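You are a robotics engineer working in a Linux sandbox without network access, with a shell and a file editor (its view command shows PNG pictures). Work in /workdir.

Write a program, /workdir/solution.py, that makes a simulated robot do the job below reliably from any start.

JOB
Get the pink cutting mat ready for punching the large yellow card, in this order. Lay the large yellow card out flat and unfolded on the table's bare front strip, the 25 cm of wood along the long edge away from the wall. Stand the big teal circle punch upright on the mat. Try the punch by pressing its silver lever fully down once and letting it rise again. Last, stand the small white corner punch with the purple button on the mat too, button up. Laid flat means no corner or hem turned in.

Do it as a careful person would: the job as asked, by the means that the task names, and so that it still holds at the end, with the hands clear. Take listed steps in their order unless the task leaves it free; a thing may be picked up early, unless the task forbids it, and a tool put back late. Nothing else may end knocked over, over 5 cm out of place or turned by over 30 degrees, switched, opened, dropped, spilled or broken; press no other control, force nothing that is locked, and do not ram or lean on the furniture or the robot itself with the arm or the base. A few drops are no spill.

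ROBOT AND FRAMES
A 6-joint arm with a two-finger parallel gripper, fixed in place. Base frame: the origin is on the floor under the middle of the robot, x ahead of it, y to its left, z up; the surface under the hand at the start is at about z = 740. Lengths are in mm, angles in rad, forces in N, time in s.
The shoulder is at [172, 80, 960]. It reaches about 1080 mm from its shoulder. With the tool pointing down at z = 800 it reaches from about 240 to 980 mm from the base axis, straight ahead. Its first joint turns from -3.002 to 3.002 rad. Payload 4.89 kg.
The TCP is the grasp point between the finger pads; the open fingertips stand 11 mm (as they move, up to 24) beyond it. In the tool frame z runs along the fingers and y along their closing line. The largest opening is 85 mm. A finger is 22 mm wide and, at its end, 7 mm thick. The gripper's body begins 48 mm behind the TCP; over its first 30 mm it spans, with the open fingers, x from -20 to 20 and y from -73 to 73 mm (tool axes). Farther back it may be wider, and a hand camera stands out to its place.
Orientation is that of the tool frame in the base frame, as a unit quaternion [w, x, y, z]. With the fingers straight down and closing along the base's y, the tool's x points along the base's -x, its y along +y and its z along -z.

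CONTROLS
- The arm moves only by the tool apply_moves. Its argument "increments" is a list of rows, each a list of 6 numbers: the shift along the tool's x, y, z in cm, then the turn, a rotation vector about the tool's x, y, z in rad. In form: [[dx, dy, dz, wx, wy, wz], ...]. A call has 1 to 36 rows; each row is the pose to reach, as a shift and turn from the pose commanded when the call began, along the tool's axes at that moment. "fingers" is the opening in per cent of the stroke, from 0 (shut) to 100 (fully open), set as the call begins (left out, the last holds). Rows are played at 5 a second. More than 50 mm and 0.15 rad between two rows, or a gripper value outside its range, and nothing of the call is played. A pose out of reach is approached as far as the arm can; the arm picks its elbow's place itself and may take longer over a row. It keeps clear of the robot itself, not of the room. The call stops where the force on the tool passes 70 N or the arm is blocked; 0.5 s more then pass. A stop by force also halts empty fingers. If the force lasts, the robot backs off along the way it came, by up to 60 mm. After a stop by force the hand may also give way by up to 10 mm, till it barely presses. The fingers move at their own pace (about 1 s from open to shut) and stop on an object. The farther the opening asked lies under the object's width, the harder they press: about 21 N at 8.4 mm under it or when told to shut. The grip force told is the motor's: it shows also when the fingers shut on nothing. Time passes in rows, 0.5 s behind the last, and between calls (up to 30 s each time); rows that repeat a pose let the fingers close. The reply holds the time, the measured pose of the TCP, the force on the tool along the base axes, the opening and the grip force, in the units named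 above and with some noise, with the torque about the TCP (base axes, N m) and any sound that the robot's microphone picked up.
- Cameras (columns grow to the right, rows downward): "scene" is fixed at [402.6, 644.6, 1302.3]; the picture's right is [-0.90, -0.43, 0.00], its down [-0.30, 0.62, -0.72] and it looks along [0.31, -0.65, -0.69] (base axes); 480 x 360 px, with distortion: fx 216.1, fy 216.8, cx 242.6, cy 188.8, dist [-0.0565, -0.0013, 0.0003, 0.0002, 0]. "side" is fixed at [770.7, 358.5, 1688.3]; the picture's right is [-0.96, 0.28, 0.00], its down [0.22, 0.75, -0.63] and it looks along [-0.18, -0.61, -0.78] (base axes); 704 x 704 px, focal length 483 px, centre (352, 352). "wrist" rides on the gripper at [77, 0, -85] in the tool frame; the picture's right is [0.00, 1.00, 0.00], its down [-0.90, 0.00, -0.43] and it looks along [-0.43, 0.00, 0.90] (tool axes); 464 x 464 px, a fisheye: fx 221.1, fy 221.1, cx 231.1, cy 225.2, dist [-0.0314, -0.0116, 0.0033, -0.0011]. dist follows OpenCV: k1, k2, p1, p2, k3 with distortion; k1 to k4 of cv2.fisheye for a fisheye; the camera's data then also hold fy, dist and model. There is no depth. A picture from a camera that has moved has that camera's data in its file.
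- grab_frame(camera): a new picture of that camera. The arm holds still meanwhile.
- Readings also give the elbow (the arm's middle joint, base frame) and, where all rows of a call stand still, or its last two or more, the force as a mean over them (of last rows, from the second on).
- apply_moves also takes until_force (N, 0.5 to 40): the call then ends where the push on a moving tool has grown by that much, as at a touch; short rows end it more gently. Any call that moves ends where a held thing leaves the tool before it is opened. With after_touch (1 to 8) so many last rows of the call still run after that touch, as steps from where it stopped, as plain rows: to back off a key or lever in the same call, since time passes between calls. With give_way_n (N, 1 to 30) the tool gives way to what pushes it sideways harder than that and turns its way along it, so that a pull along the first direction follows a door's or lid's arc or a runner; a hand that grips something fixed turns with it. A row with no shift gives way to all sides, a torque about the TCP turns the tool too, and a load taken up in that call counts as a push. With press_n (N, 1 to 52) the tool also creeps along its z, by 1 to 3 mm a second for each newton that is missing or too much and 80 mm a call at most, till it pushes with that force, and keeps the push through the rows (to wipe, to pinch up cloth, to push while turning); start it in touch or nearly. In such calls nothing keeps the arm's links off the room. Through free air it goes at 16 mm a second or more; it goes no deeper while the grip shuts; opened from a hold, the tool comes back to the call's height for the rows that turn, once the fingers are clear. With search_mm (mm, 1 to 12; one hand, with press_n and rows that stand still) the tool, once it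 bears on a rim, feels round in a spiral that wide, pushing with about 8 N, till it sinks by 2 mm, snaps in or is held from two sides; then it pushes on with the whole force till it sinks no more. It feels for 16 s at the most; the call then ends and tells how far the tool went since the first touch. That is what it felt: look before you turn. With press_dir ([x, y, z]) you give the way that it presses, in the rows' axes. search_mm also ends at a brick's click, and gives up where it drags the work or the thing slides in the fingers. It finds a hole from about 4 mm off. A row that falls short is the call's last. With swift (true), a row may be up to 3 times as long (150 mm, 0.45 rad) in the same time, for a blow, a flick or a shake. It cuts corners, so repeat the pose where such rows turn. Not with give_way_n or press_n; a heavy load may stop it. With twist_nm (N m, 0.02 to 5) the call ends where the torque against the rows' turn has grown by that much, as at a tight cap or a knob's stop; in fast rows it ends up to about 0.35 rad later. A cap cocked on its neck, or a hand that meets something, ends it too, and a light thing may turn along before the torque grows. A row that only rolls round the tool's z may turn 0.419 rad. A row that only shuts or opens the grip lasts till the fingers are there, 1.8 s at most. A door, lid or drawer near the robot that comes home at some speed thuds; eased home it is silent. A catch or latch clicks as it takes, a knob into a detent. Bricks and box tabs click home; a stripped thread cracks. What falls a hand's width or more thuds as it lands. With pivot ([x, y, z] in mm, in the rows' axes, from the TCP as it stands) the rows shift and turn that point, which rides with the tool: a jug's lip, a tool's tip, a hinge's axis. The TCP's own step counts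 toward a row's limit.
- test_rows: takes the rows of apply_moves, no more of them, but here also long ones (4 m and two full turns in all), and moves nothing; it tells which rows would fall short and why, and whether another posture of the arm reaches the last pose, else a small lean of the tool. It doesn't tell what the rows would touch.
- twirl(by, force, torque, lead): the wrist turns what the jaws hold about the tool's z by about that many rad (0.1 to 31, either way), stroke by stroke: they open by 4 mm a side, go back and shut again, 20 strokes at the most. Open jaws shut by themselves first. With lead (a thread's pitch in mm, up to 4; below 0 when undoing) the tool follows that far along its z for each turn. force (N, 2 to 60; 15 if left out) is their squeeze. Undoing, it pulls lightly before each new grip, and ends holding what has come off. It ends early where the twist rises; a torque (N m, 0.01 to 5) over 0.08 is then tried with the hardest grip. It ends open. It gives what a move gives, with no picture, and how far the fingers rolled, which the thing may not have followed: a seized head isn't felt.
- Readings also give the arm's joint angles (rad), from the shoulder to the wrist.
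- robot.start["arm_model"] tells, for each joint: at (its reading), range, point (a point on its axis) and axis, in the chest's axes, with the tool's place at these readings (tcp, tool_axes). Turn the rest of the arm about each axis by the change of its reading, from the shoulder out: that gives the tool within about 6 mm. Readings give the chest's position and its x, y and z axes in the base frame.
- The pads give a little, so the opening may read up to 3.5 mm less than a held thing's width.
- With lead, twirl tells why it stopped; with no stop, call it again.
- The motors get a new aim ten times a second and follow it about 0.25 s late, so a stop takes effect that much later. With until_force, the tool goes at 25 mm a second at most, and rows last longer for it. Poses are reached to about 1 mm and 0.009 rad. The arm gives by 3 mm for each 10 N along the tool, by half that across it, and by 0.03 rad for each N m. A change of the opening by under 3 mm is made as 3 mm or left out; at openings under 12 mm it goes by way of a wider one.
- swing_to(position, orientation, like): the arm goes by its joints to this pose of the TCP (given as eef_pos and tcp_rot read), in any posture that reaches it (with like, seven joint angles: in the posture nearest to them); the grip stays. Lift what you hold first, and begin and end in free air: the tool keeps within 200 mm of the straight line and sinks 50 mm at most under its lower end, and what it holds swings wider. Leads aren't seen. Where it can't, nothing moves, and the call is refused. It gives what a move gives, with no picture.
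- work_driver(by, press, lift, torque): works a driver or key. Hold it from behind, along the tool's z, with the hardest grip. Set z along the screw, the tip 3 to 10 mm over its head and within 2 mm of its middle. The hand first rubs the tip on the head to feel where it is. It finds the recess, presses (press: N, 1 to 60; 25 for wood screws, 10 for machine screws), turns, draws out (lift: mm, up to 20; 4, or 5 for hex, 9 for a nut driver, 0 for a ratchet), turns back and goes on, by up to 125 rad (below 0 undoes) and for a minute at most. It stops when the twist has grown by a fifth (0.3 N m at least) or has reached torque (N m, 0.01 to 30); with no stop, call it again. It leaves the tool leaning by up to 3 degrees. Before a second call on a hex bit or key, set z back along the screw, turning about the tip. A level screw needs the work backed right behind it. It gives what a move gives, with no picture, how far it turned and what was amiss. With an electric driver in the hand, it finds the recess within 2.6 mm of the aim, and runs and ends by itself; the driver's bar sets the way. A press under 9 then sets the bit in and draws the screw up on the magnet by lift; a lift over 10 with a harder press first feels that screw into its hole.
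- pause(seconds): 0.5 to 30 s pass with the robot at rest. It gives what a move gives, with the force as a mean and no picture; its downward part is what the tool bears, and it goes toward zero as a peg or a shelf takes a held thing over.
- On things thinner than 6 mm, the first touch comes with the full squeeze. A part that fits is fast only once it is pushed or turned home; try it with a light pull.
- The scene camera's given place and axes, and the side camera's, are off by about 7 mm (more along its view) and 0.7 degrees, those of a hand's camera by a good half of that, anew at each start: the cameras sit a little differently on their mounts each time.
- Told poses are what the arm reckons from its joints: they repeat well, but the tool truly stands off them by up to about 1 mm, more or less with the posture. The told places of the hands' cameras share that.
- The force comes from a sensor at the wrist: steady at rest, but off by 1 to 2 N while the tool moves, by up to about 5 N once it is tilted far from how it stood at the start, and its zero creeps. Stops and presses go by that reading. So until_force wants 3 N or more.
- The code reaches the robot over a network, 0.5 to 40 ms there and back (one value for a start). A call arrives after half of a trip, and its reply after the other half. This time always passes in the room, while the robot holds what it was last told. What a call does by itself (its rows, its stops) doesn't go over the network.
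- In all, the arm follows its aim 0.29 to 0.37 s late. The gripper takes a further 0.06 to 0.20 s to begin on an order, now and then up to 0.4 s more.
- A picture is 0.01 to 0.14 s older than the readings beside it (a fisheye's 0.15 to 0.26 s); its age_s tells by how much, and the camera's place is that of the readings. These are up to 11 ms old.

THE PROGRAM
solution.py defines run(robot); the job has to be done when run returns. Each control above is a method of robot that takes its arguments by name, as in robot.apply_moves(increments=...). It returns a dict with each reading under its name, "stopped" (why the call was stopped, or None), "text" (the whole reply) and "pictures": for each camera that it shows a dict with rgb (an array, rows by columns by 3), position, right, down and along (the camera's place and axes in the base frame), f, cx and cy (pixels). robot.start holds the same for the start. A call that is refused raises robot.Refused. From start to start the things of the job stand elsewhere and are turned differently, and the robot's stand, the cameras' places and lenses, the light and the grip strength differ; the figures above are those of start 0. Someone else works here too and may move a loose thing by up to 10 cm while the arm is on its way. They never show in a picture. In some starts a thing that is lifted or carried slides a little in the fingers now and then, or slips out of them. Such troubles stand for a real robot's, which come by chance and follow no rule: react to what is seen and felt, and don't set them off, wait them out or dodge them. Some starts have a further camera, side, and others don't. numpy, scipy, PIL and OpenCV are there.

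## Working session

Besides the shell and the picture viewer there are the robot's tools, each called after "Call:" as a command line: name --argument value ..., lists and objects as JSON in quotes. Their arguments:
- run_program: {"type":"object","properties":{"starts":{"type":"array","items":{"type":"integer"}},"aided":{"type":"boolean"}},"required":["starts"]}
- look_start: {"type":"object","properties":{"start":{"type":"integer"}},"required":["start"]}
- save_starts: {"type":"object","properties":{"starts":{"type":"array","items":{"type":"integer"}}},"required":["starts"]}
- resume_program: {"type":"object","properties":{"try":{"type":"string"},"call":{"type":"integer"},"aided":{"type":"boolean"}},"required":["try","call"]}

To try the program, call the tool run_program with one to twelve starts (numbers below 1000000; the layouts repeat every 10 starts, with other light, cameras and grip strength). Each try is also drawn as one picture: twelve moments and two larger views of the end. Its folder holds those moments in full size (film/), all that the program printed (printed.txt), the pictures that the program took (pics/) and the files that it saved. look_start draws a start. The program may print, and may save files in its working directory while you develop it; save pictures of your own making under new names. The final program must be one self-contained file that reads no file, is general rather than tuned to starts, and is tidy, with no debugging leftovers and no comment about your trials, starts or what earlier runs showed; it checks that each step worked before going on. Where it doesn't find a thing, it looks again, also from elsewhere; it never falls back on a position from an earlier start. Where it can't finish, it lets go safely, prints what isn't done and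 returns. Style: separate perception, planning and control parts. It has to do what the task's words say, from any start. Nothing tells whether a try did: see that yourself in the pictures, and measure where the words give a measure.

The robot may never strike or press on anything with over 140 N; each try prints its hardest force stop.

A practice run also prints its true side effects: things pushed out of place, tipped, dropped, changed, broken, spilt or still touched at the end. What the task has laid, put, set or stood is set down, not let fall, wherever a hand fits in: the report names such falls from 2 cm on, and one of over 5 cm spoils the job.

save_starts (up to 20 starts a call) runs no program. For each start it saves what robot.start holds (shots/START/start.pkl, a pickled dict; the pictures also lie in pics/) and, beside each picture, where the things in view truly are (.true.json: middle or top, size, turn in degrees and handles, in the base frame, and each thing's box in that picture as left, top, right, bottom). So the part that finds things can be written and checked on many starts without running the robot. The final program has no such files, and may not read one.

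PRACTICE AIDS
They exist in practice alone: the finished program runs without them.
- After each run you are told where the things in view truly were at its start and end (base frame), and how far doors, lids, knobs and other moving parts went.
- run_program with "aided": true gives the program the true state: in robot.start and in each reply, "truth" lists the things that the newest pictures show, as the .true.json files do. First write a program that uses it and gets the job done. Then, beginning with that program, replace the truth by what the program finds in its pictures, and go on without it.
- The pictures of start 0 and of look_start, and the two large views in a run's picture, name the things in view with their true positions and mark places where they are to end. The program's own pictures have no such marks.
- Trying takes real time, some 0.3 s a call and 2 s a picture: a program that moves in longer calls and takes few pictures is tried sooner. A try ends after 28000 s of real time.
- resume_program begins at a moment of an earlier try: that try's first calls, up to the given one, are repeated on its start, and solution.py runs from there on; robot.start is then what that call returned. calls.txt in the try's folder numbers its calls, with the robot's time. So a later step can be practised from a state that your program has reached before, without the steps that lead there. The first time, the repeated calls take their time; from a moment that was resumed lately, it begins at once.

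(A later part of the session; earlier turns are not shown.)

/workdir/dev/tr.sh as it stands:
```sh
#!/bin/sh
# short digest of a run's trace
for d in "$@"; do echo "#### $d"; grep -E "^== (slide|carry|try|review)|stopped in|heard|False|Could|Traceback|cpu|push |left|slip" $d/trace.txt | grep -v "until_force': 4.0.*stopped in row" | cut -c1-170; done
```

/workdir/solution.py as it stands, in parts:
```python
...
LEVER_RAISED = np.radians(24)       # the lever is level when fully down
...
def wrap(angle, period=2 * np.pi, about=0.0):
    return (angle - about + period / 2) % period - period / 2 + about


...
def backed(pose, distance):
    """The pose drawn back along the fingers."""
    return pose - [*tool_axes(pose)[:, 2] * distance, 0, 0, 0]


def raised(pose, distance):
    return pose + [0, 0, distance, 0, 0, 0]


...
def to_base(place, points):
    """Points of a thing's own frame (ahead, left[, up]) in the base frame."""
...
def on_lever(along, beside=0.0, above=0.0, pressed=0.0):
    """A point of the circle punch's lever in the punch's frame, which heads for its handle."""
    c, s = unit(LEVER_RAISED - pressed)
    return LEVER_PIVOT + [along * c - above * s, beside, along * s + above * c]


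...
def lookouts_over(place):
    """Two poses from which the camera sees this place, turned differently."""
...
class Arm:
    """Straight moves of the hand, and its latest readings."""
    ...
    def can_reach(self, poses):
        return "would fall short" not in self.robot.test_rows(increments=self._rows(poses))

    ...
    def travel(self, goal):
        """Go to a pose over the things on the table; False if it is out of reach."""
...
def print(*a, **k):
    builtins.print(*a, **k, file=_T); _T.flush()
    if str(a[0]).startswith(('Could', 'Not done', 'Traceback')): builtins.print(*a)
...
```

Call:
run_program --starts '[8,3,101,102,104,107]' --aided true

```text
start 8: the program ran to its end; ended at 414 s after 232 calls; force stops 0; side effects: none; picture: runs/022_start8/film.png
truly, at the start (base frame, mm): perforated card middle [693.0, -204.0, 744.0], its own corners [[622.0, -101.0, 742.0], [614.0, -300.0, 742.0], [764.0, -306.0, 742.0], [772.0, -107.0, 742.0]], 100% lying open; table front strip top [360.0, -200.0, 740.0], turned -90.0 degrees; circle punch middle [1023.0, -64.0, 781.0], turned 77.0 degrees; pink cutting mat top [700.0, -200.0, 742.0], turned -90.0 degrees; circle punch lever middle [1001.0, -58.0, 850.0], turned to -0.0 degrees (shut 0.0, open 24.0); corner rounder middle [389.0, -324.0, 755.0], turned 97.0 degrees; corner rounder button middle [369.0, -326.0, 779.0], slid to -0.0 (shut 0.0, open 8.0); paper strip middle [600.0, -464.0, 740.0], its own corners [[502.0, -428.0, 740.0], [695.0, -510.0, 740.0], [699.0, -501.0, 740.0], [506.0, -419.0, 740.0]], 100% lying open; paper folding stick middle [585.0, -575.0, 743.0], turned -4.0 degrees
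truly, at the end (base frame, mm): perforated card middle [352.0, -1.0, 742.0], its own corners [[277.0, 98.0, 740.0], [278.0, -101.0, 740.0], [428.0, -101.0, 740.0], [427.0, 99.0, 740.0]], 100% lying open; table front strip top [360.0, -200.0, 740.0], turned -90.0 degrees; circle punch middle [706.0, -315.0, 783.0], turned 90.0 degrees; pink cutting mat top [706.0, -199.0, 742.0], turned -90.0 degrees; circle punch lever middle [683.0, -315.0, 852.0], turned to -0.0 degrees (shut 0.0, open 24.0); corner rounder middle [689.0, -157.0, 757.0], turned 100.0 degrees; corner rounder button middle [669.0, -160.0, 781.0], slid to -0.0 (shut 0.0, open 8.0); circle punch ram middle [739.0, -315.0, 779.0], slid to -0.0 (shut 0.0, open 4.0); cutting mat middle [706.0, -199.0, 741.0], turned -90.0 degrees; punch drawer middle [765.0, -316.0, 750.0], slid to 0.1 (shut 0.0, open 92.0); steel ruler middle [707.0, -28.0, 742.0], turned 179.0 degrees; embosser upper die middle [985.0, -180.0, 767.0], slid to -0.0 (shut 0.0, open 4.0); embosser lever middle [1029.0, -180.0, 835.0], turned to -0.0 degrees (shut 0.0, open 28.0); paper strip middle [600.0, -464.0, 740.0], its own corners [[502.0, -428.0, 740.0], [695.0, -510.0, 740.0], [699.0, -501.0, 740.0], [506.0, -419.0, 740.0]], 100% lying open; seal embosser middle [1026.0, -180.0, 774.0], turned -90.0 degrees; glue stick cap middle [705.0, -565.0, 816.0], turned -90.0 degrees
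truly, parts that move: circle punch lever turns from 0 (shut) to 24 (open) degrees: -0 at the start, -0 to 24 on the way, -0 at the end; corner rounder button slides from 0 (shut) to 8 (open) mm: -0 at the start, -0 to -0 on the way, -0 at the end; embosser lever turns from 0 (shut) to 28 (open) degrees: -0 at the start, -0 to -0 on the way, -0 at the end; embosser upper die slides from 0 (shut) to 4 (open) mm: -0 at the start, -0 to -0 on the way, -0 at the end; circle punch ram slides from 0 (shut) to 4 (open) mm: -0 at the start, -0 to 4 on the way, -0 at the end; stapler arm turns from 0 (shut) to 10 (open) degrees: -0 at the start, -0 to -0 on the way, -0 at the end; stars drawer slides from 0 (shut) to 100 (open) mm: 0 at the start, 0 to 0 on the way, 0 at the end; punch drawer slides from 0 (shut) to 92 (open) mm: 0 at the start, 0 to 0.1 on the way, 0.1 at the end

start 3: the program ran to its end; ended at 410 s after 208 calls; force stops 0; side effects: none; picture: runs/022_start3/film.png
truly, at the start (base frame, mm): perforated card middle [643.0, -254.0, 744.0], its own corners [[572.0, -151.0, 742.0], [564.0, -351.0, 742.0], [714.0, -357.0, 742.0], [722.0, -157.0, 742.0]], 100% lying open; table front strip top [310.0, -250.0, 740.0], turned -90.0 degrees; circle punch middle [965.0, -65.0, 781.0], turned 2.0 degrees; pink cutting mat top [650.0, -250.0, 742.0], turned -90.0 degrees; circle punch lever middle [964.0, -41.0, 850.0], turned to -0.0 degrees (shut 0.0, open 24.0); corner rounder middle [363.0, -334.0, 755.0], turned 98.0 degrees; perforated card middle [545.0, 185.0, 742.0], its own corners [[467.0, 282.0, 740.0], [474.0, 82.0, 740.0], [623.0, 88.0, 740.0], [617.0, 287.0, 740.0]], 100% lying open; postcard middle [705.0, 170.0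, 740.0], its own corners [[667.0, 251.0, 740.0], [644.0, 105.0, 742.0], [743.0, 89.0, 740.0], [766.0, 235.0, 740.0]], 100% lying open; steel ruler middle [651.0, -79.0, 742.0], turned 179.0 degrees
truly, at the end (base frame, mm): perforated card middle [305.0, -250.0, 742.0], its own corners [[229.0, -150.0, 740.0], [230.0, -350.0, 740.0], [380.0, -349.0, 740.0], [379.0, -150.0, 740.0]], 100% lying open; table front strip top [310.0, -250.0, 740.0], turned -90.0 degrees; circle punch middle [648.0, -208.0, 783.0], turned -87.0 degrees; pink cutting mat top [649.0, -251.0, 742.0], turned -90.0 degrees; circle punch lever middle [671.0, -207.0, 852.0], turned to -0.0 degrees (shut 0.0, open 24.0); corner rounder middle [631.0, -370.0, 757.0], turned 98.0 degrees; circle punch ram middle [615.0, -209.0, 779.0], slid to -0.0 (shut 0.0, open 4.0); corner rounder button middle [611.0, -373.0, 781.0], slid to -0.0 (shut 0.0, open 8.0); cutting mat middle [649.0, -251.0, 741.0], turned -90.0 degrees; punch drawer middle [589.0, -211.0, 750.0], slid to 0.0 (shut 0.0, open 92.0); steel ruler middle [650.0, -79.0, 742.0], turned 179.0 degrees; embosser upper die middle [935.0, -230.0, 767.0], slid to -0.0 (shut 0.0, open 4.0); embosser lever middle [979.0, -230.0, 835.0], turned to -0.0 degrees (shut 0.0, open 28.0); paper strip middle [550.0, -514.0, 740.0], its own corners [[452.0, -478.0, 740.0], [645.0, -560.0, 740.0], [649.0, -551.0, 740.0], [455.0, -469.0, 740.0]], 100% lying open; seal embosser middle [976.0, -230.0, 774.0], turned -90.0 degrees; glue stick cap middle [655.0, -615.0, 816.0], turned -90.0 degrees
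truly, parts that move: circle punch lever turns from 0 (shut) to 24 (open) degrees: -0 at the start, -0 to 24 on the way, -0 at the end; corner rounder button slides from 0 (shut) to 8 (open) mm: -0 at the start, -0 to -0 on the way, -0 at the end; embosser lever turns from 0 (shut) to 28 (open) degrees: -0 at the start, -0 to -0 on the way, -0 at the end; embosser upper die slides from 0 (shut) to 4 (open) mm: -0 at the start, -0 to -0 on the way, -0 at the end; circle punch ram slides from 0 (shut) to 4 (open) mm: -0 at the start, -0 to 4 on the way, -0 at the end; punch drawer slides from 0 (shut) to 92 (open) mm: 0 at the start, 0 to 0 on the way, 0 at the end; stars drawer slides from 0 (shut) to 100 (open) mm: 0 at the start, 0 to 0 on the way, 0 at the end; stapler arm turns from 0 (shut) to 10 (open) degrees: -0 at the start, -0 to -0 on the way, -0 at the end

start 101: the program ran to its end; ended at 401 s after 217 calls; force stops 0; side effects: none; picture: runs/022_start101/film.png
truly, at the start (base frame, mm): perforated card middle [693.0, -254.0, 744.0], its own corners [[622.0, -151.0, 742.0], [614.0, -350.0, 742.0], [764.0, -356.0, 742.0], [772.0, -157.0, 742.0]], 100% lying open; table front strip top [360.0, -250.0, 740.0], turned -90.0 degrees; circle punch middle [1014.0, -89.0, 781.0], turned -110.0 degrees; pink cutting mat top [700.0, -250.0, 742.0], turned -90.0 degrees; circle punch lever middle [1035.0, -97.0, 850.0], turned to -0.0 degrees (shut 0.0, open 24.0); corner rounder middle [345.0, -605.0, 755.0], turned 164.0 degrees; steel ruler middle [701.0, -79.0, 742.0], turned 179.0 degrees; perforated card middle [595.0, 185.0, 742.0], its own corners [[517.0, 282.0, 740.0], [524.0, 83.0, 740.0], [673.0, 88.0, 740.0],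 [666.0, 287.0, 740.0]], 100% lying open
truly, at the end (base frame, mm): perforated card middle [355.0, -250.0, 742.0], its own corners [[280.0, -150.0, 740.0], [279.0, -350.0, 740.0], [429.0, -350.0, 740.0], [430.0, -151.0, 740.0]], 100% lying open; table front strip top [360.0, -250.0, 740.0], turned -90.0 degrees; circle punch middle [708.0, -211.0, 783.0], turned -90.0 degrees; pink cutting mat top [702.0, -250.0, 742.0], turned -90.0 degrees; circle punch lever middle [731.0, -211.0, 852.0], turned to -0.0 degrees (shut 0.0, open 24.0); corner rounder middle [722.0, -377.0, 757.0], turned 163.0 degrees; circle punch ram middle [675.0, -211.0, 779.0], slid to -0.0 (shut 0.0, open 4.0); punch drawer middle [650.0, -211.0, 750.0], slid to 0.1 (shut 0.0, open 92.0); cutting mat middle [702.0, -250.0, 741.0], turned -90.0 degrees; corner rounder button middle [717.0, -396.0, 781.0], slid to -0.0 (shut 0.0, open 8.0); steel ruler middle [703.0, -78.0, 742.0], turned 179.0 degrees; embosser upper die middle [985.0, -230.0, 767.0], slid to -0.0 (shut 0.0, open 4.0); paper strip middle [600.0, -514.0, 740.0], its own corners [[502.0, -478.0, 740.0], [695.0, -560.0, 740.0], [699.0, -551.0, 740.0], [506.0, -469.0, 740.0]], 100% lying open; embosser lever middle [1029.0, -230.0, 835.0], turned to -0.0 degrees (shut 0.0, open 28.0); glue stick cap middle [705.0, -615.0, 816.0], turned -90.0 degrees; seal embosser middle [1026.0, -230.0, 774.0], turned -90.0 degrees
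truly, parts that move: circle punch lever turns from 0 (shut) to 24 (open) degrees: -0 at the start, -0 to 24 on the way, -0 at the end; embosser lever turns from 0 (shut) to 28 (open) degrees: -0 at the start, -0 to -0 on the way, -0 at the end; embosser upper die slides from 0 (shut) to 4 (open) mm: -0 at the start, -0 to -0 on the way, -0 at the end; circle punch ram slides from 0 (shut) to 4 (open) mm: -0 at the start, -0 to 4 on the way, -0 at the end; punch drawer slides from 0 (shut) to 92 (open) mm: 0 at the start, 0 to 0.1 on the way, 0.1 at the end; stars drawer slides from 0 (shut) to 100 (open) mm: 0 at the start, 0 to 0 on the way, 0 at the end; corner rounder button slides from 0 (shut) to 8 (open) mm: -0 at the start, -0 to -0 on the way, -0 at the end; tags drawer slides from 0 (shut) to 100 (open) mm: 0 at the start, 0 to 0 on the way, 0 at the end

start 102: the program ran to its end; ended at 277 s after 151 calls; force stops 0; side effects: none; picture: runs/022_start102/film.png
truly, at the start (base frame, mm): perforated card middle [743.0, -304.0, 744.0], its own corners [[672.0, -201.0, 742.0], [664.0, -401.0, 742.0], [814.0, -407.0, 742.0], [822.0, -207.0, 742.0]], 100% lying open; table front strip top [410.0, -300.0, 740.0], turned -90.0 degrees; circle punch middle [1047.0, -130.0, 781.0], turned -90.0 degrees; pink cutting mat top [750.0, -300.0, 742.0], turned -90.0 degrees; circle punch lever middle [1071.0, -130.0, 850.0], turned to -0.0 degrees (shut 0.0, open 24.0); corner rounder middle [505.0, -441.0, 755.0], turned -16.0 degrees; corner rounder button middle [511.0, -422.0, 779.0], slid to -0.0 (shut 0.0, open 8.0)
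truly, at the end (base frame, mm): perforated card middle [403.0, -221.0, 742.0], its own corners [[327.0, -122.0, 740.0], [329.0, -321.0, 740.0], [479.0, -320.0, 740.0], [477.0, -120.0, 740.0]], 100% lying open; table front strip top [410.0, -300.0, 740.0], turned -90.0 degrees; circle punch middle [749.0, -259.0, 783.0], turned -90.0 degrees; pink cutting mat top [750.0, -300.0, 742.0], turned -90.0 degrees; circle punch lever middle [773.0, -259.0, 852.0], turned to -0.0 degrees (shut 0.0, open 24.0); corner rounder middle [749.0, -431.0, 757.0], turned -16.0 degrees; circle punch ram middle [717.0, -260.0, 779.0], slid to -0.0 (shut 0.0, open 4.0); punch drawer middle [691.0, -260.0, 750.0], slid to 0.0 (shut 0.0, open 92.0); corner rounder button middle [754.0, -411.0, 781.0], slid to -0.0 (shut 0.0, open 8.0); cutting mat middle [750.0, -300.0, 741.0], turned -90.0 degrees; steel ruler middle [750.0, -129.0, 742.0], turned 179.0 degrees; paper strip middle [650.0, -564.0, 740.0], its own corners [[552.0, -528.0, 740.0], [745.0, -610.0, 740.0], [749.0, -601.0, 740.0], [555.0, -519.0, 740.0]], 100% lying open; embosser upper die middle [1035.0, -280.0, 767.0], slid to -0.0 (shut 0.0, open 4.0); embosser lever middle [1079.0, -280.0, 835.0], turned to -0.0 degrees (shut 0.0, open 28.0); glue stick cap middle [755.0, -665.0, 816.0], turned -90.0 degrees; paper scrap middle [945.0, -15.0, 741.0], its own corners [[910.0, -1.0, 740.0], [973.0, -41.0, 742.0], [980.0, -29.0, 742.0], [917.0, 11.0, 740.0]], 100% lying open
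truly, parts that move: circle punch lever turns from 0 (shut) to 24 (open) degrees: -0 at the start, -0 to 24 on the way, -0 at the end; corner rounder button slides from 0 (shut) to 8 (open) mm: -0 at the start, -0 to -0 on the way, -0 at the end; circle punch ram slides from 0 (shut) to 4 (open) mm: -0 at the start, -0 to 4 on the way, -0 at the end; punch drawer slides from 0 (shut) to 92 (open) mm: 0 at the start, 0 to 0 on the way, 0 at the end; embosser lever turns from 0 (shut) to 28 (open) degrees: -0 at the start, -0 to -0 on the way, -0 at the end; embosser upper die slides from 0 (shut) to 4 (open) mm: -0 at the start, -0 to -0 on the way, -0 at the end; stars drawer slides from 0 (shut) to 100 (open) mm: 0 at the start, 0 to 0 on the way, 0 at the end; tags drawer slides from 0 (shut) to 100 (open) mm: 0 at the start, 0 to 0 on the way, 0 at the end

start 104: the program ran to its end; ended at 289 s after 155 calls; force stops 0; side effects: none; picture: runs/022_start104/film.png
truly, at the start (base frame, mm): perforated card middle [743.0, -254.0, 744.0], its own corners [[672.0, -151.0, 742.0], [664.0, -351.0, 742.0], [814.0, -357.0, 742.0], [822.0, -157.0, 742.0]], 100% lying open; table front strip top [410.0, -250.0, 740.0], turned -90.0 degrees; circle punch middle [1047.0, -80.0, 781.0], turned -90.0 degrees; pink cutting mat top [750.0, -250.0, 742.0], turned -90.0 degrees; circle punch lever middle [1071.0, -80.0, 850.0], turned to -0.0 degrees (shut 0.0, open 24.0); corner rounder middle [346.0, -607.0, 755.0], turned -32.0 degrees
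truly, at the end (base frame, mm): perforated card middle [403.0, -249.0, 742.0], its own corners [[328.0, -149.0, 740.0], [327.0, -349.0, 740.0], [477.0, -350.0, 740.0], [478.0, -150.0, 740.0]], 100% lying open; table front strip top [410.0, -250.0, 740.0], turned -90.0 degrees; circle punch middle [750.0, -208.0, 783.0], turned -90.0 degrees; pink cutting mat top [750.0, -250.0, 742.0], turned -90.0 degrees; circle punch lever middle [773.0, -208.0, 852.0], turned to -0.0 degrees (shut 0.0, open 24.0); corner rounder middle [751.0, -381.0, 757.0], turned -32.0 degrees; circle punch ram middle [717.0, -208.0, 779.0], slid to -0.0 (shut 0.0, open 4.0); punch drawer middle [692.0, -209.0, 750.0], slid to 0.0 (shut 0.0, open 92.0); corner rounder button middle [761.0, -364.0, 781.0], slid to -0.0 (shut 0.0, open 8.0); cutting mat middle [750.0, -250.0, 741.0], turned -90.0 degrees; steel ruler middle [751.0, -79.0, 742.0], turned 179.0 degrees; paper strip middle [650.0, -514.0, 740.0], its own corners [[552.0, -478.0, 740.0], [745.0, -560.0, 740.0], [749.0, -551.0, 740.0], [555.0, -469.0, 740.0]], 100% lying open; embosser upper die middle [1035.0, -230.0, 767.0], slid to -0.0 (shut 0.0, open 4.0); embosser lever middle [1079.0, -230.0, 835.0], turned to -0.0 degrees (shut 0.0, open 28.0); glue stick cap middle [755.0, -615.0, 816.0], turned -90.0 degrees; seal embosser middle [1076.0, -230.0, 774.0], turned -90.0 degrees
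truly, parts that move: circle punch lever turns from 0 (shut) to 24 (open) degrees: -0 at the start, -0 to 24 on the way, -0 at the end; embosser lever turns from 0 (shut) to 28 (open) degrees: -0 at the start, -0 to -0 on the way, -0 at the end; circle punch ram slides from 0 (shut) to 4 (open) mm: -0 at the start, -0 to 4 on the way, -0 at the end; embosser upper die slides from 0 (shut) to 4 (open) mm: -0 at the start, -0 to -0 on the way, -0 at the end; punch drawer slides from 0 (shut) to 92 (open) mm: 0 at the start, 0 to 0 on the way, 0 at the end; corner rounder button slides from 0 (shut) to 8 (open) mm: -0 at the start, -0 to -0 on the way, -0 at the end; stars drawer slides from 0 (shut) to 100 (open) mm: 0 at the start, 0 to 0 on the way, 0 at the end; tags drawer slides from 0 (shut) to 100 (open) mm: 0 at the start, 0 to 0 on the way, 0 at the end

start 107: the program ran to its end; ended at 289 s after 155 calls; force stops 0; side effects: none; picture: runs/022_start107/film.png
truly, at the start (base frame, mm): perforated card middle [743.0, -254.0, 744.0], its own corners [[672.0, -151.0, 742.0], [664.0, -350.0, 742.0], [814.0, -356.0, 742.0], [822.0, -157.0, 742.0]], 100% lying open; table front strip top [410.0, -250.0, 740.0], turned -90.0 degrees; circle punch middle [1052.0, -71.0, 781.0], turned -90.0 degrees; pink cutting mat top [750.0, -250.0, 742.0], turned -90.0 degrees; circle punch lever middle [1076.0, -71.0, 850.0], turned to -0.0 degrees (shut 0.0, open 24.0); corner rounder middle [375.0, -537.0, 755.0], turned -161.0 degrees; perforated card middle [645.0, 185.0, 742.0], its own corners [[567.0, 282.0, 740.0], [574.0, 83.0, 740.0], [723.0, 88.0, 740.0], [716.0, 287.0, 740.0]], 100% lying open; steel ruler middle [751.0, -79.0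, 742.0], turned 179.0 degrees; postcard middle [805.0, 170.0, 740.0], its own corners [[767.0, 251.0, 740.0], [744.0, 105.0, 742.0], [843.0, 89.0, 740.0], [866.0, 235.0, 740.0]], 100% lying open; message slip middle [595.0, 365.0, 740.0], its own corners [[557.0, 402.0, 740.0], [579.0, 315.0, 742.0], [633.0, 328.0, 740.0], [611.0, 415.0, 740.0]], 100% lying open
truly, at the end (base frame, mm): perforated card middle [402.0, -251.0, 742.0], its own corners [[326.0, -152.0, 740.0], [327.0, -352.0, 740.0], [477.0, -351.0, 740.0], [476.0, -151.0, 740.0]], 100% lying open; table front strip top [410.0, -250.0, 740.0], turned -90.0 degrees; circle punch middle [750.0, -210.0, 783.0], turned -90.0 degrees; pink cutting mat top [750.0, -250.0, 742.0], turned -90.0 degrees; circle punch lever middle [774.0, -210.0, 852.0], turned to -0.0 degrees (shut 0.0, open 24.0); corner rounder middle [728.0, -378.0, 757.0], turned -160.0 degrees; circle punch ram middle [718.0, -210.0, 779.0], slid to -0.0 (shut 0.0, open 4.0); punch drawer middle [692.0, -210.0, 750.0], slid to 0.0 (shut 0.0, open 92.0); cutting mat middle [750.0, -250.0, 741.0], turned -90.0 degrees; corner rounder button middle [735.0, -397.0, 781.0], slid to -0.0 (shut 0.0, open 8.0); steel ruler middle [751.0, -79.0, 742.0], turned 179.0 degrees; paper strip middle [650.0, -514.0, 740.0], its own corners [[552.0, -478.0, 740.0], [745.0, -560.0, 740.0], [749.0, -551.0, 740.0], [556.0, -469.0, 740.0]], 100% lying open; embosser upper die middle [1035.0, -230.0, 767.0], slid to -0.0 (shut 0.0, open 4.0); embosser lever middle [1079.0, -230.0, 835.0], turned to -0.0 degrees (shut 0.0, open 28.0); glue stick cap middle [755.0, -615.0, 816.0], turned -90.0 degrees; seal embosser middle [1076.0, -230.0, 774.0], turned -90.0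 degrees
truly, parts that move: circle punch lever turns from 0 (shut) to 24 (open) degrees: -0 at the start, -0 to 24 on the way, -0 at the end; embosser lever turns from 0 (shut) to 28 (open) degrees: -0 at the start, -0 to -0 on the way, -0 at the end; embosser upper die slides from 0 (shut) to 4 (open) mm: -0 at the start, -0 to -0 on the way, -0 at the end; circle punch ram slides from 0 (shut) to 4 (open) mm: -0 at the start, -0 to 4 on the way, -0 at the end; punch drawer slides from 0 (shut) to 92 (open) mm: 0 at the start, 0 to 0 on the way, 0 at the end; corner rounder button slides from 0 (shut) to 8 (open) mm: -0 at the start, -0 to -0 on the way, -0 at the end; stars drawer slides from 0 (shut) to 100 (open) mm: 0 at the start, 0 to 0 on the way, 0 at the end; tags drawer slides from 0 (shut) to 100 (open) mm: 0 at the start, 0 to 0 on the way, 0 at the end
```

```bash
cd /workdir && dev/tr.sh runs/022_start*; awk '/carry_circle_punch/{p=1} /try_circle/{p=0} p' runs/022_start8/trace.txt | grep -v "find mat\|test_rows" | cut -c1-150 | head -90
```

```text
#### runs/022_start101
== slide_card call 0
== carry_circle_punch call 35
55 t94 apply {'until_force': 6} [992.1, -92.0, 883.5] F [0.5, -0.5, -12.6] T [0.08, 0.12, 0.01] gap 25.5 stopped in row 8: the force on the tool changed by as much as was
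  -> circle_punch_stands False
== carry_circle_punch call 69
== try_circle_punch call 108
133 t242 apply {} [775.9, -210.3, 851.6] F [9.84, -1.44, 26.59] T [-0.07, -0.45, 0.0] gap 0.0  {'heard': 'thud'}
   push True bottom 849.0 [(902.3, 0.8), (899.9, 9.4), (895.2, 10.8), (890.0, 12.0), (884.3, 13.6), (879.9, 15.5), (875.4, 18.3), (870.7, 20.1), (865.7, 22.4), (860.8, 23
== carry_corner_punch call 142
163 t299 apply {'until_force': 6} [340.0, -535.4, 792.6] F [0.8, 0.5, 0.2] T [-0.01, 0.01, 0.0] gap 41.6 stopped in row 8: the held thing left the tool; the commanded pos
  -> corner_punch_stands False
== carry_corner_punch call 170
== review call 207
cpu 12 s, views 60
#### runs/022_start102
== slide_card call 0
== carry_circle_punch call 36
== try_circle_punch call 76
100 t185 apply {} [818.8, -257.3, 851.5] F [-6.81, -2.12, 16.67] T [-0.16, -0.05, 0.01] gap 0.0  {'heard': 'thud'}
   push True bottom 849.0 [(904.0, 3.7), (900.6, 7.0), (895.3, 9.5), (889.6, 10.4), (884.2, 10.7), (878.7, 11.9), (873.1, 12.3), (867.2, 13.2), (861.8, 14.3), (856.5, 14.
== carry_corner_punch call 108
== review call 141
cpu 9 s, views 42
#### runs/022_start104
== slide_card call 0
== carry_circle_punch call 35
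== try_circle_punch call 75
99 t176 apply {} [819.0, -206.3, 849.6] F [1.91, -0.68, 16.61] T [0.04, -0.19, 0.0] gap 0.0  {'heard': 'thud'}
   push True bottom 849.0 [(902.4, 0.3), (899.5, 4.8), (894.3, 6.3), (889.1, 7.7), (883.9, 8.5), (879.5, 10.1), (873.2, 11.1), (868.1, 12.4), (862.7, 13.1), (857.0, 13.9)
== carry_corner_punch call 107
== review call 145
cpu 9 s, views 42
#### runs/022_start107
== slide_card call 0
== carry_circle_punch call 35
== try_circle_punch call 75
   push True bottom 849.0 [(902.9, 0.2), (899.9, 7.4), (895.9, 9.6), (890.9, 11.5), (886.3, 13.9), (881.6, 15.8), (876.6, 17.1), (872.2, 18.8), (865.9, 20.8), (861.6, 21.
== carry_corner_punch call 108
== review call 145
cpu 9 s, views 42
#### runs/022_start3
== slide_card call 0
  -> card_is_laid False
== slide_card call 48
== carry_circle_punch call 83
111 t222 apply {'until_force': 6} [659.2, -207.0, 883.1] F [-0.3, 0.6, -13.3] T [-0.04, -0.03, -0.08] gap 25.5 stopped in row 19: the force on the tool changed by as much
== try_circle_punch call 125
150 t291 apply {} [716.3, -204.0, 851.0] F [8.58, 1.58, 26.94] T [-0.08, -0.53, -0.04] gap 0.0  {'heard': 'thud'}
   push True bottom 849.0 [(902.8, 0.5), (900.0, 8.8), (895.1, 10.5), (889.6, 12.3), (884.7, 14.1), (879.9, 16.2), (875.8, 18.3), (870.2, 20.0), (865.3, 21.9), (860.5, 23
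== carry_corner_punch call 159
== review call 198
cpu 11 s, views 56
#### runs/022_start8
== slide_card call 0
== carry_circle_punch call 36
  -> circle_punch_stands False
== carry_circle_punch call 90
== try_circle_punch call 125
   push True bottom 849.0 [(902.4, -0.2), (899.9, 7.8), (894.8, 9.9), (889.6, 10.3), (884.4, 12.1), (879.0, 13.9), (873.4, 14.8), (868.0, 16.1), (863.1, 17.4), (856.9, 18
== carry_corner_punch call 157
179 t320 apply {'until_force': 6} [369.0, -196.2, 792.4] F [1.0, -1.4, -1.5] T [0.1, 0.1, 0.0] gap 41.5 stopped in row 7: the force on the tool changed by as much as was 
  -> corner_punch_stands False
== carry_corner_punch call 186
== review call 222
cpu 12 s, views 60
== carry_circle_punch call 36
== approach call 41
   find circle punch v17 q0.88 [1027.5  -64.6  166.8] err -4.6 -0.4 -0.2
44 t75 apply {'fingers': 75} [878.8, -54.4, 990.5] F [-0.39, 0.27, 0.11] T [-0.02, -0.04, 0.01] gap 64.5  
   find circle punch v18 q0.90 [1027.5  -64.6  166.8] err -4.6 -0.4 -0.2
51 t80 apply {'until_force': 4.0} [987.3, -54.6, 908.0] F [-0.42, 0.16, 0.45] T [-0.03, -0.04, 0.0] gap 64.5  
   find circle punch v19 q0.89 [1028.   -64.7  167. ] err -5.1 -0.4 0.0
53 t84 apply {'until_force': 4.0} [996.8, -57.4, 852.7] F [-0.25, -0.11, 0.44] T [0.03, -0.01, 0.02] gap 64.5  
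   is_still_at True
  -> approach (array([1028.02,  -64.71,    2.91]), array([996.8 , -57.51, 853.42,  -0.23,   0.17,   0.  ]))
   spot_for_circle_punch [ 702.7  -159.92    3.14]
55 t85 pause {'seconds': 0.5} [996.8, -57.4, 852.7] F [-0.27, -0.07, 0.51] T [-0.01, 0.0, 0.01] gap 64.5  
56 t88 apply {'fingers': 0} [996.8, -57.4, 852.7] F [-0.28, 0.07, 0.6] T [-0.05, 0.09, 0.02] gap 33.5  
58 t95 apply {'until_force': 6} [932.1, -57.2, 893.0] F [-0.43, 0.13, -12.94] T [-0.01, -0.05, 0.0] gap 33.5  
59 t99 apply {'until_force': 6} [867.0, -57.8, 892.9] F [-0.58, 0.17, -13.12] T [-0.07, -0.02, -0.02] gap 33.5  
60 t103 apply {'until_force': 6} [801.3, -57.7, 893.3] F [-0.33, 0.24, -13.31] T [-0.03, 0.02, 0.0] gap 33.5  
61 t107 apply {'until_force': 6} [735.9, -57.5, 893.4] F [-0.01, -0.03, -13.12] T [0.01, 0.08, 0.01] gap 33.5  
62 t111 apply {'until_force': 6} [671.8, -57.1, 893.3] F [-0.27, 0.42, -12.87] T [-0.03, 0.05, 0.01] gap 33.5  
63 t115 apply {'until_force': 6} [671.2, -108.7, 893.7] F [-0.45, 0.41, -13.04] T [-0.13, -0.06, 0.0] gap 33.5  
64 t118 apply {'until_force': 6} [670.6, -160.0, 892.9] F [-0.03, 0.64, -13.0] T [-0.07, 0.06, -0.02] gap 33.5  
65 t121 apply {'until_force': 4.0} [670.5, -160.4, 876.0] F [-0.9, 0.4, -12.5] T [-0.01, -0.1, 0.04] gap 33.5 stopped in row 11: the force on the tool
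66 t122 pause {'seconds': 0.5} [670.4, -160.4, 875.9] F [-0.59, 0.58, -12.33] T [-0.06, -0.12, 0.03] gap 33.5  
68 t124 pause {'seconds': 0.5} [669.7, -160.4, 874.6] F [-2.83, -0.06, -8.0] T [0.01, -0.13, 0.03] gap 33.5  
70 t127 pause {'seconds': 0.5} [667.2, -160.2, 871.5] F [-2.76, -0.32, -7.88] T [-0.03, -0.13, -0.01] gap 33.5  
72 t130 pause {'seconds': 0.5} [665.7, -160.6, 868.3] F [-2.34, 0.21, -8.37] T [-0.06, -0.08, 0.02] gap 33.5  
74 t132 pause {'seconds': 0.5} [662.8, -160.2, 865.6] F [-1.64, -0.2, -9.44] T [0.02, -0.13, -0.02] gap 33.5  
76 t135 pause {'seconds': 0.5} [660.4, -160.4, 862.4] F [-2.35, 0.75, -8.56] T [0.03, -0.14, 0.07] gap 33.5  
78 t138 pause {'seconds': 0.5} [658.1, -159.5, 860.5] F [-0.91, -0.5, -9.37] T [-0.03, -0.12, -0.09] gap 33.5  
80 t141 pause {'seconds': 0.5} [658.3, -159.9, 857.4] F [-2.38, -0.21, -7.92] T [-0.07, -0.05, 0.05] gap 33.5  
82 t143 pause {'seconds': 0.5} [657.1, -159.7, 856.8] F [3.44, -0.19, -2.9] T [-0.03, -0.18, -0.06] gap 33.5  
84 t146 pause {'seconds': 0.5} [657.1, -159.8, 856.8] F [2.55, 1.84, -0.38] T [0.06, 0.05, 0.08] gap 33.5  
85 t150 apply {'fingers': 75} [657.2, -159.8, 857.1] F [-0.28, 0.4, -0.58] T [-0.08, -0.04, 0.0] gap 63.9  
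== circle_punch_stands call 86
   find circle punch v21 q0.82 [ 687.8 -159.6  179.9] err -3.8 -0.4 -0.1
  -> circle_punch_stands False
== carry_circle_punch call 90
== approach call 95
   find circle punch v26 q0.82 [ 687.8 -159.6  179.4] err -3.8 -0.4 -0.6
98 t167 apply {'fingers': 75} [685.0, -158.9, 990.5] F [0.08, -0.01, 0.26] T [0.01, 0.02, 0.01] gap 63.9  
   find circle punch v27 q0.88 [ 684.8 -159.1  180.1] err -0.8 -0.9 0.1
103 t175 apply {'until_force': 4.0} [697.8, -159.1, 893.8] F [0.0, -0.31, 0.55] T [0.02, -0.05, -0.02] gap 63.9  
   find circle punch v28 q0.90 [ 685.3 -159.1  179.9] err -1.3 -0.9 -0.1
105 t178 apply {'until_force': 4.0} [674.9, -159.2, 844.2] F [0.15, 0.05, 0.45] T [0.01, -0.05, -0.01] gap 63.9  
   is_still_at True
  -> approach (array([ 685.33, -159.05,    3.14]), array([ 675.21, -159.03,  843.66,   -0.  ,   -0.42,   -0.  ]))
   spot_for_circle_punch [ 705.83 -317.16    3.14]
107 t179 pause {'seconds': 0.5} [674.9, -159.2, 844.2] F [0.14, 0.07, 0.54] T [-0.04, 0.02, 0.02] gap 63.9  
108 t182 apply {'fingers': 0} [674.8, -159.5, 843.2] F [0.31, -0.77, 0.73] T [-0.12, -0.07, -0.1] gap 25.7  
110 t188 apply {'until_force': 6} [695.8, -159.5, 883.1] F [0.04, -0.54, -13.02] T [0.07, 0.01, -0.07] gap 25.7  
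111 t191 apply {'until_force': 6} [695.3, -211.3, 883.8] F [0.59, 0.12, -12.81] T [-0.04, 0.04, 0.0] gap 25.7  
112 t195 apply {'until_force': 6} [695.8, -265.2, 882.8] F [0.49, -0.19, -12.82] T [-0.02, 0.03, -0.02] gap 25.7  
113 t198 apply {'until_force': 6} [695.7, -317.3, 883.6] F [0.64, -0.22, -12.73] T [0.05, -0.01, -0.04] gap 25.7  
114 t202 apply {'until_force': 4.0} [695.7, -317.2, 862.2] F [0.6, -0.4, -12.74] T [0.07, 0.03, -0.05] gap 25.7  
115 t204 apply {'until_force': 4.0} [696.6, -316.3, 843.5] F [0.0, -0.8, -12.1] T [0.06, -0.09, -0.09] gap 25.7 stopped in row 12: the force on the to
116 t205 pause {'seconds': 0.5} [696.1, -316.4, 843.6] F [0.46, -0.56, -12.21] T [0.09, 0.01, -0.06] gap 25.7  
118 t208 pause {'seconds': 0.5} [696.3, -316.1, 843.3] F [0.63, 0.54, -0.18] T [0.05, 0.15, -0.15] gap 25.7  
119 t212 apply {'fingers': 75} [696.4, -315.9, 843.5] F [0.37, -0.69, -0.67] T [0.06, 0.05, -0.04] gap 63.9  
== circle_punch_stands call 120
   find circle punch v30 q0.83 [ 710.8 -316.3  180. ] err -4.8 0.3 0.0
  -> circle_punch_stands True
```

View /workdir/runs/022_start8/film.png

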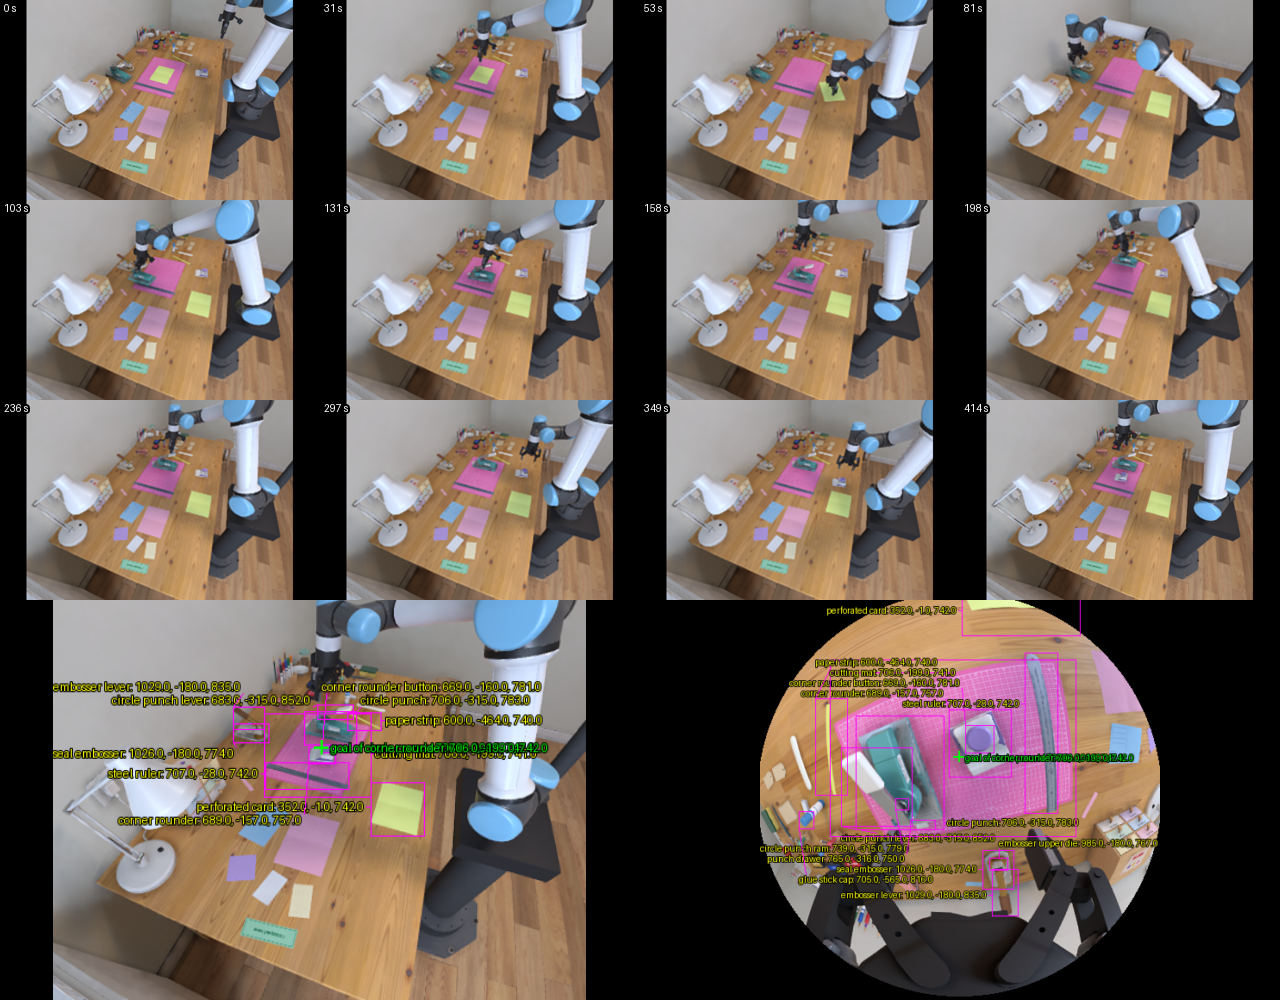

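```bash
cd /workdir && cat > dev/x3.py <<'E'

def grasps(punch):
    heading = wrap(punch[2], np.pi, 0.1)
    sense = np.sign(np.cos(heading - punch[2]))
    outward = -np.sign(np.sin(heading - np.arctan2(punch[1], punch[0])))
    return [('%s%d'%(n,k), np.array([*to_base(punch, on_lever(along)), heading, sense * pitch, outward * roll]))
            for n,along, pitch in (('S',68, LEVER_RAISED), ('H',92, -0.17), ('G',92, -0.35),('F',92,-0.55)) for k,roll in enumerate((0.0, 0.15, 0.3,0.45))]
def run(robot):
    arm=Arm(robot)
    for x,y in ((965,-65),(1015,-80),(1045,-130),(1075,-130)):
        arm.travel(lookouts_over(np.array([x,y,0.]))[0]); row=[]
        for a in range(-150,181,30):
            p=np.array([x,y,np.radians(a)]); got={}
            for n,pose in grasps(p):
                if n[0] in got: continue
                if arm.can_reach([backed(pose,110),pose,raised(pose,40)]): got[n[0]]=n
                if n=='S0' and got: break
            row.append('%d:%s'%(a,''.join(got.values())))
        print(x,y,' '.join(row))
E
cat src/[a-e]_*.py dev/x3.py > solution.py
```

```text
(no output)
```

Call:
resume_program --try "022_start104" --call 35 --aided true

```text
start 104: the program ran to its end; ended at 68 s after 431 calls; force stops 0; side effects: none; picture: runs/023_start104/film.png
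truly, at the start (base frame, mm): perforated card middle [743.0, -254.0, 744.0], its own corners [[672.0, -151.0, 742.0], [664.0, -351.0, 742.0], [814.0, -357.0, 742.0], [822.0, -157.0, 742.0]], 100% lying open; table front strip top [410.0, -250.0, 740.0], turned -90.0 degrees; circle punch middle [1047.0, -80.0, 781.0], turned -90.0 degrees; pink cutting mat top [750.0, -250.0, 742.0], turned -90.0 degrees; circle punch lever middle [1071.0, -80.0, 850.0], turned to -0.0 degrees (shut 0.0, open 24.0); corner rounder middle [346.0, -607.0, 755.0], turned -32.0 degrees
truly, at the end (base frame, mm): perforated card middle [403.0, -249.0, 742.0], its own corners [[328.0, -149.0, 740.0], [327.0, -349.0, 740.0], [477.0, -350.0, 740.0], [478.0, -150.0, 740.0]], 100% lying open; table front strip top [410.0, -250.0, 740.0], turned -90.0 degrees; circle punch middle [1047.0, -80.0, 781.0], turned -90.0 degrees; pink cutting mat top [750.0, -250.0, 742.0], turned -90.0 degrees; circle punch lever middle [1071.0, -80.0, 850.0], turned to -0.0 degrees (shut 0.0, open 24.0); corner rounder middle [346.0, -607.0, 755.0], turned -32.0 degrees; circle punch ram middle [1015.0, -80.0, 777.0], slid to -0.0 (shut 0.0, open 4.0); embosser lever middle [1079.0, -230.0, 835.0], turned to -0.0 degrees (shut 0.0, open 28.0); punch drawer middle [989.0, -80.0, 748.0], slid to 0.0 (shut 0.0, open 92.0); embosser upper die middle [1035.0, -230.0, 767.0], slid to -0.0 (shut 0.0, open 4.0); paper scrap middle [945.0, 35.0, 741.0], its own corners [[910.0, 49.0, 740.0], [973.0, 9.0, 742.0], [980.0, 21.0, 742.0], [917.0, 61.0, 740.0]], 100% lying open; seal embosser middle [1076.0, -230.0, 774.0], turned -90.0 degrees; stars drawer middle [1072.0, 111.0, 850.0], slid to 0.0 (shut 0.0, open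 100.0); steel ruler middle [751.0, -79.0, 742.0], turned 179.0 degrees; tags drawer middle [1072.0, 111.0, 804.0], slid to 0.0 (shut 0.0, open 100.0); finished thank-you card middle [1085.0, 160.0, 884.0], its own corners [[1059.0, 221.0, 884.0], [1038.0, 113.0, 886.0], [1111.0, 99.0, 884.0], [1132.0, 207.0, 884.0]], 100% lying open
truly, parts that move: circle punch lever turns from 0 (shut) to 24 (open) degrees: -0 at the start, -0 to -0 on the way, -0 at the end; embosser lever turns from 0 (shut) to 28 (open) degrees: -0 at the start, -0 to -0 on the way, -0 at the end; circle punch ram slides from 0 (shut) to 4 (open) mm: -0 at the start, -0 to -0 on the way, -0 at the end; embosser upper die slides from 0 (shut) to 4 (open) mm: -0 at the start, -0 to -0 on the way, -0 at the end; punch drawer slides from 0 (shut) to 92 (open) mm: 0 at the start, 0 to 0 on the way, 0 at the end; corner rounder button slides from 0 (shut) to 8 (open) mm: -0 at the start, -0 to -0 on the way, -0 at the end; stars drawer slides from 0 (shut) to 100 (open) mm: 0 at the start, 0 to 0 on the way, 0 at the end; tags drawer slides from 0 (shut) to 100 (open) mm: 0 at the start, 0 to 0 on the way, 0 at the end
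965 -65 -150:H0G0F0 -120:S2H0G0F0 -90:S1H1G1F1 -60:S0 -30:S0 0:S0 30:S0 60:S0 90:S1H1G1F1 120:S3H0G0F0 150:H0G0F0 180:H0G0F0
1015 -80 -150:H0G0F0 -120:S3H1G1F0 -90:S1H2G2F2 -60:S0 -30:S0 0:S0 30:S0 60:S1H3 90:S2H2G2F2 120:H1G0F0 150:H0G0F0 180:H0G0F0
1045 -130 -150:H1G0F0 -120:H2G2F1 -90:S2H3G3 -60:S1 -30:S0 0:S0 30:S1 60:S2 90:S3H3G2F2 120:H2G1F0 150:H1G0F0 180:H2G0F0
1075 -130 -150:H3G1F0 -120:H3G3F2 -90:S3 -60:S3 -30:S3 0: 30:S3 60:S3 90:H3G3F3 120:H3G2F1 150:G1F0 180:G0F0
```

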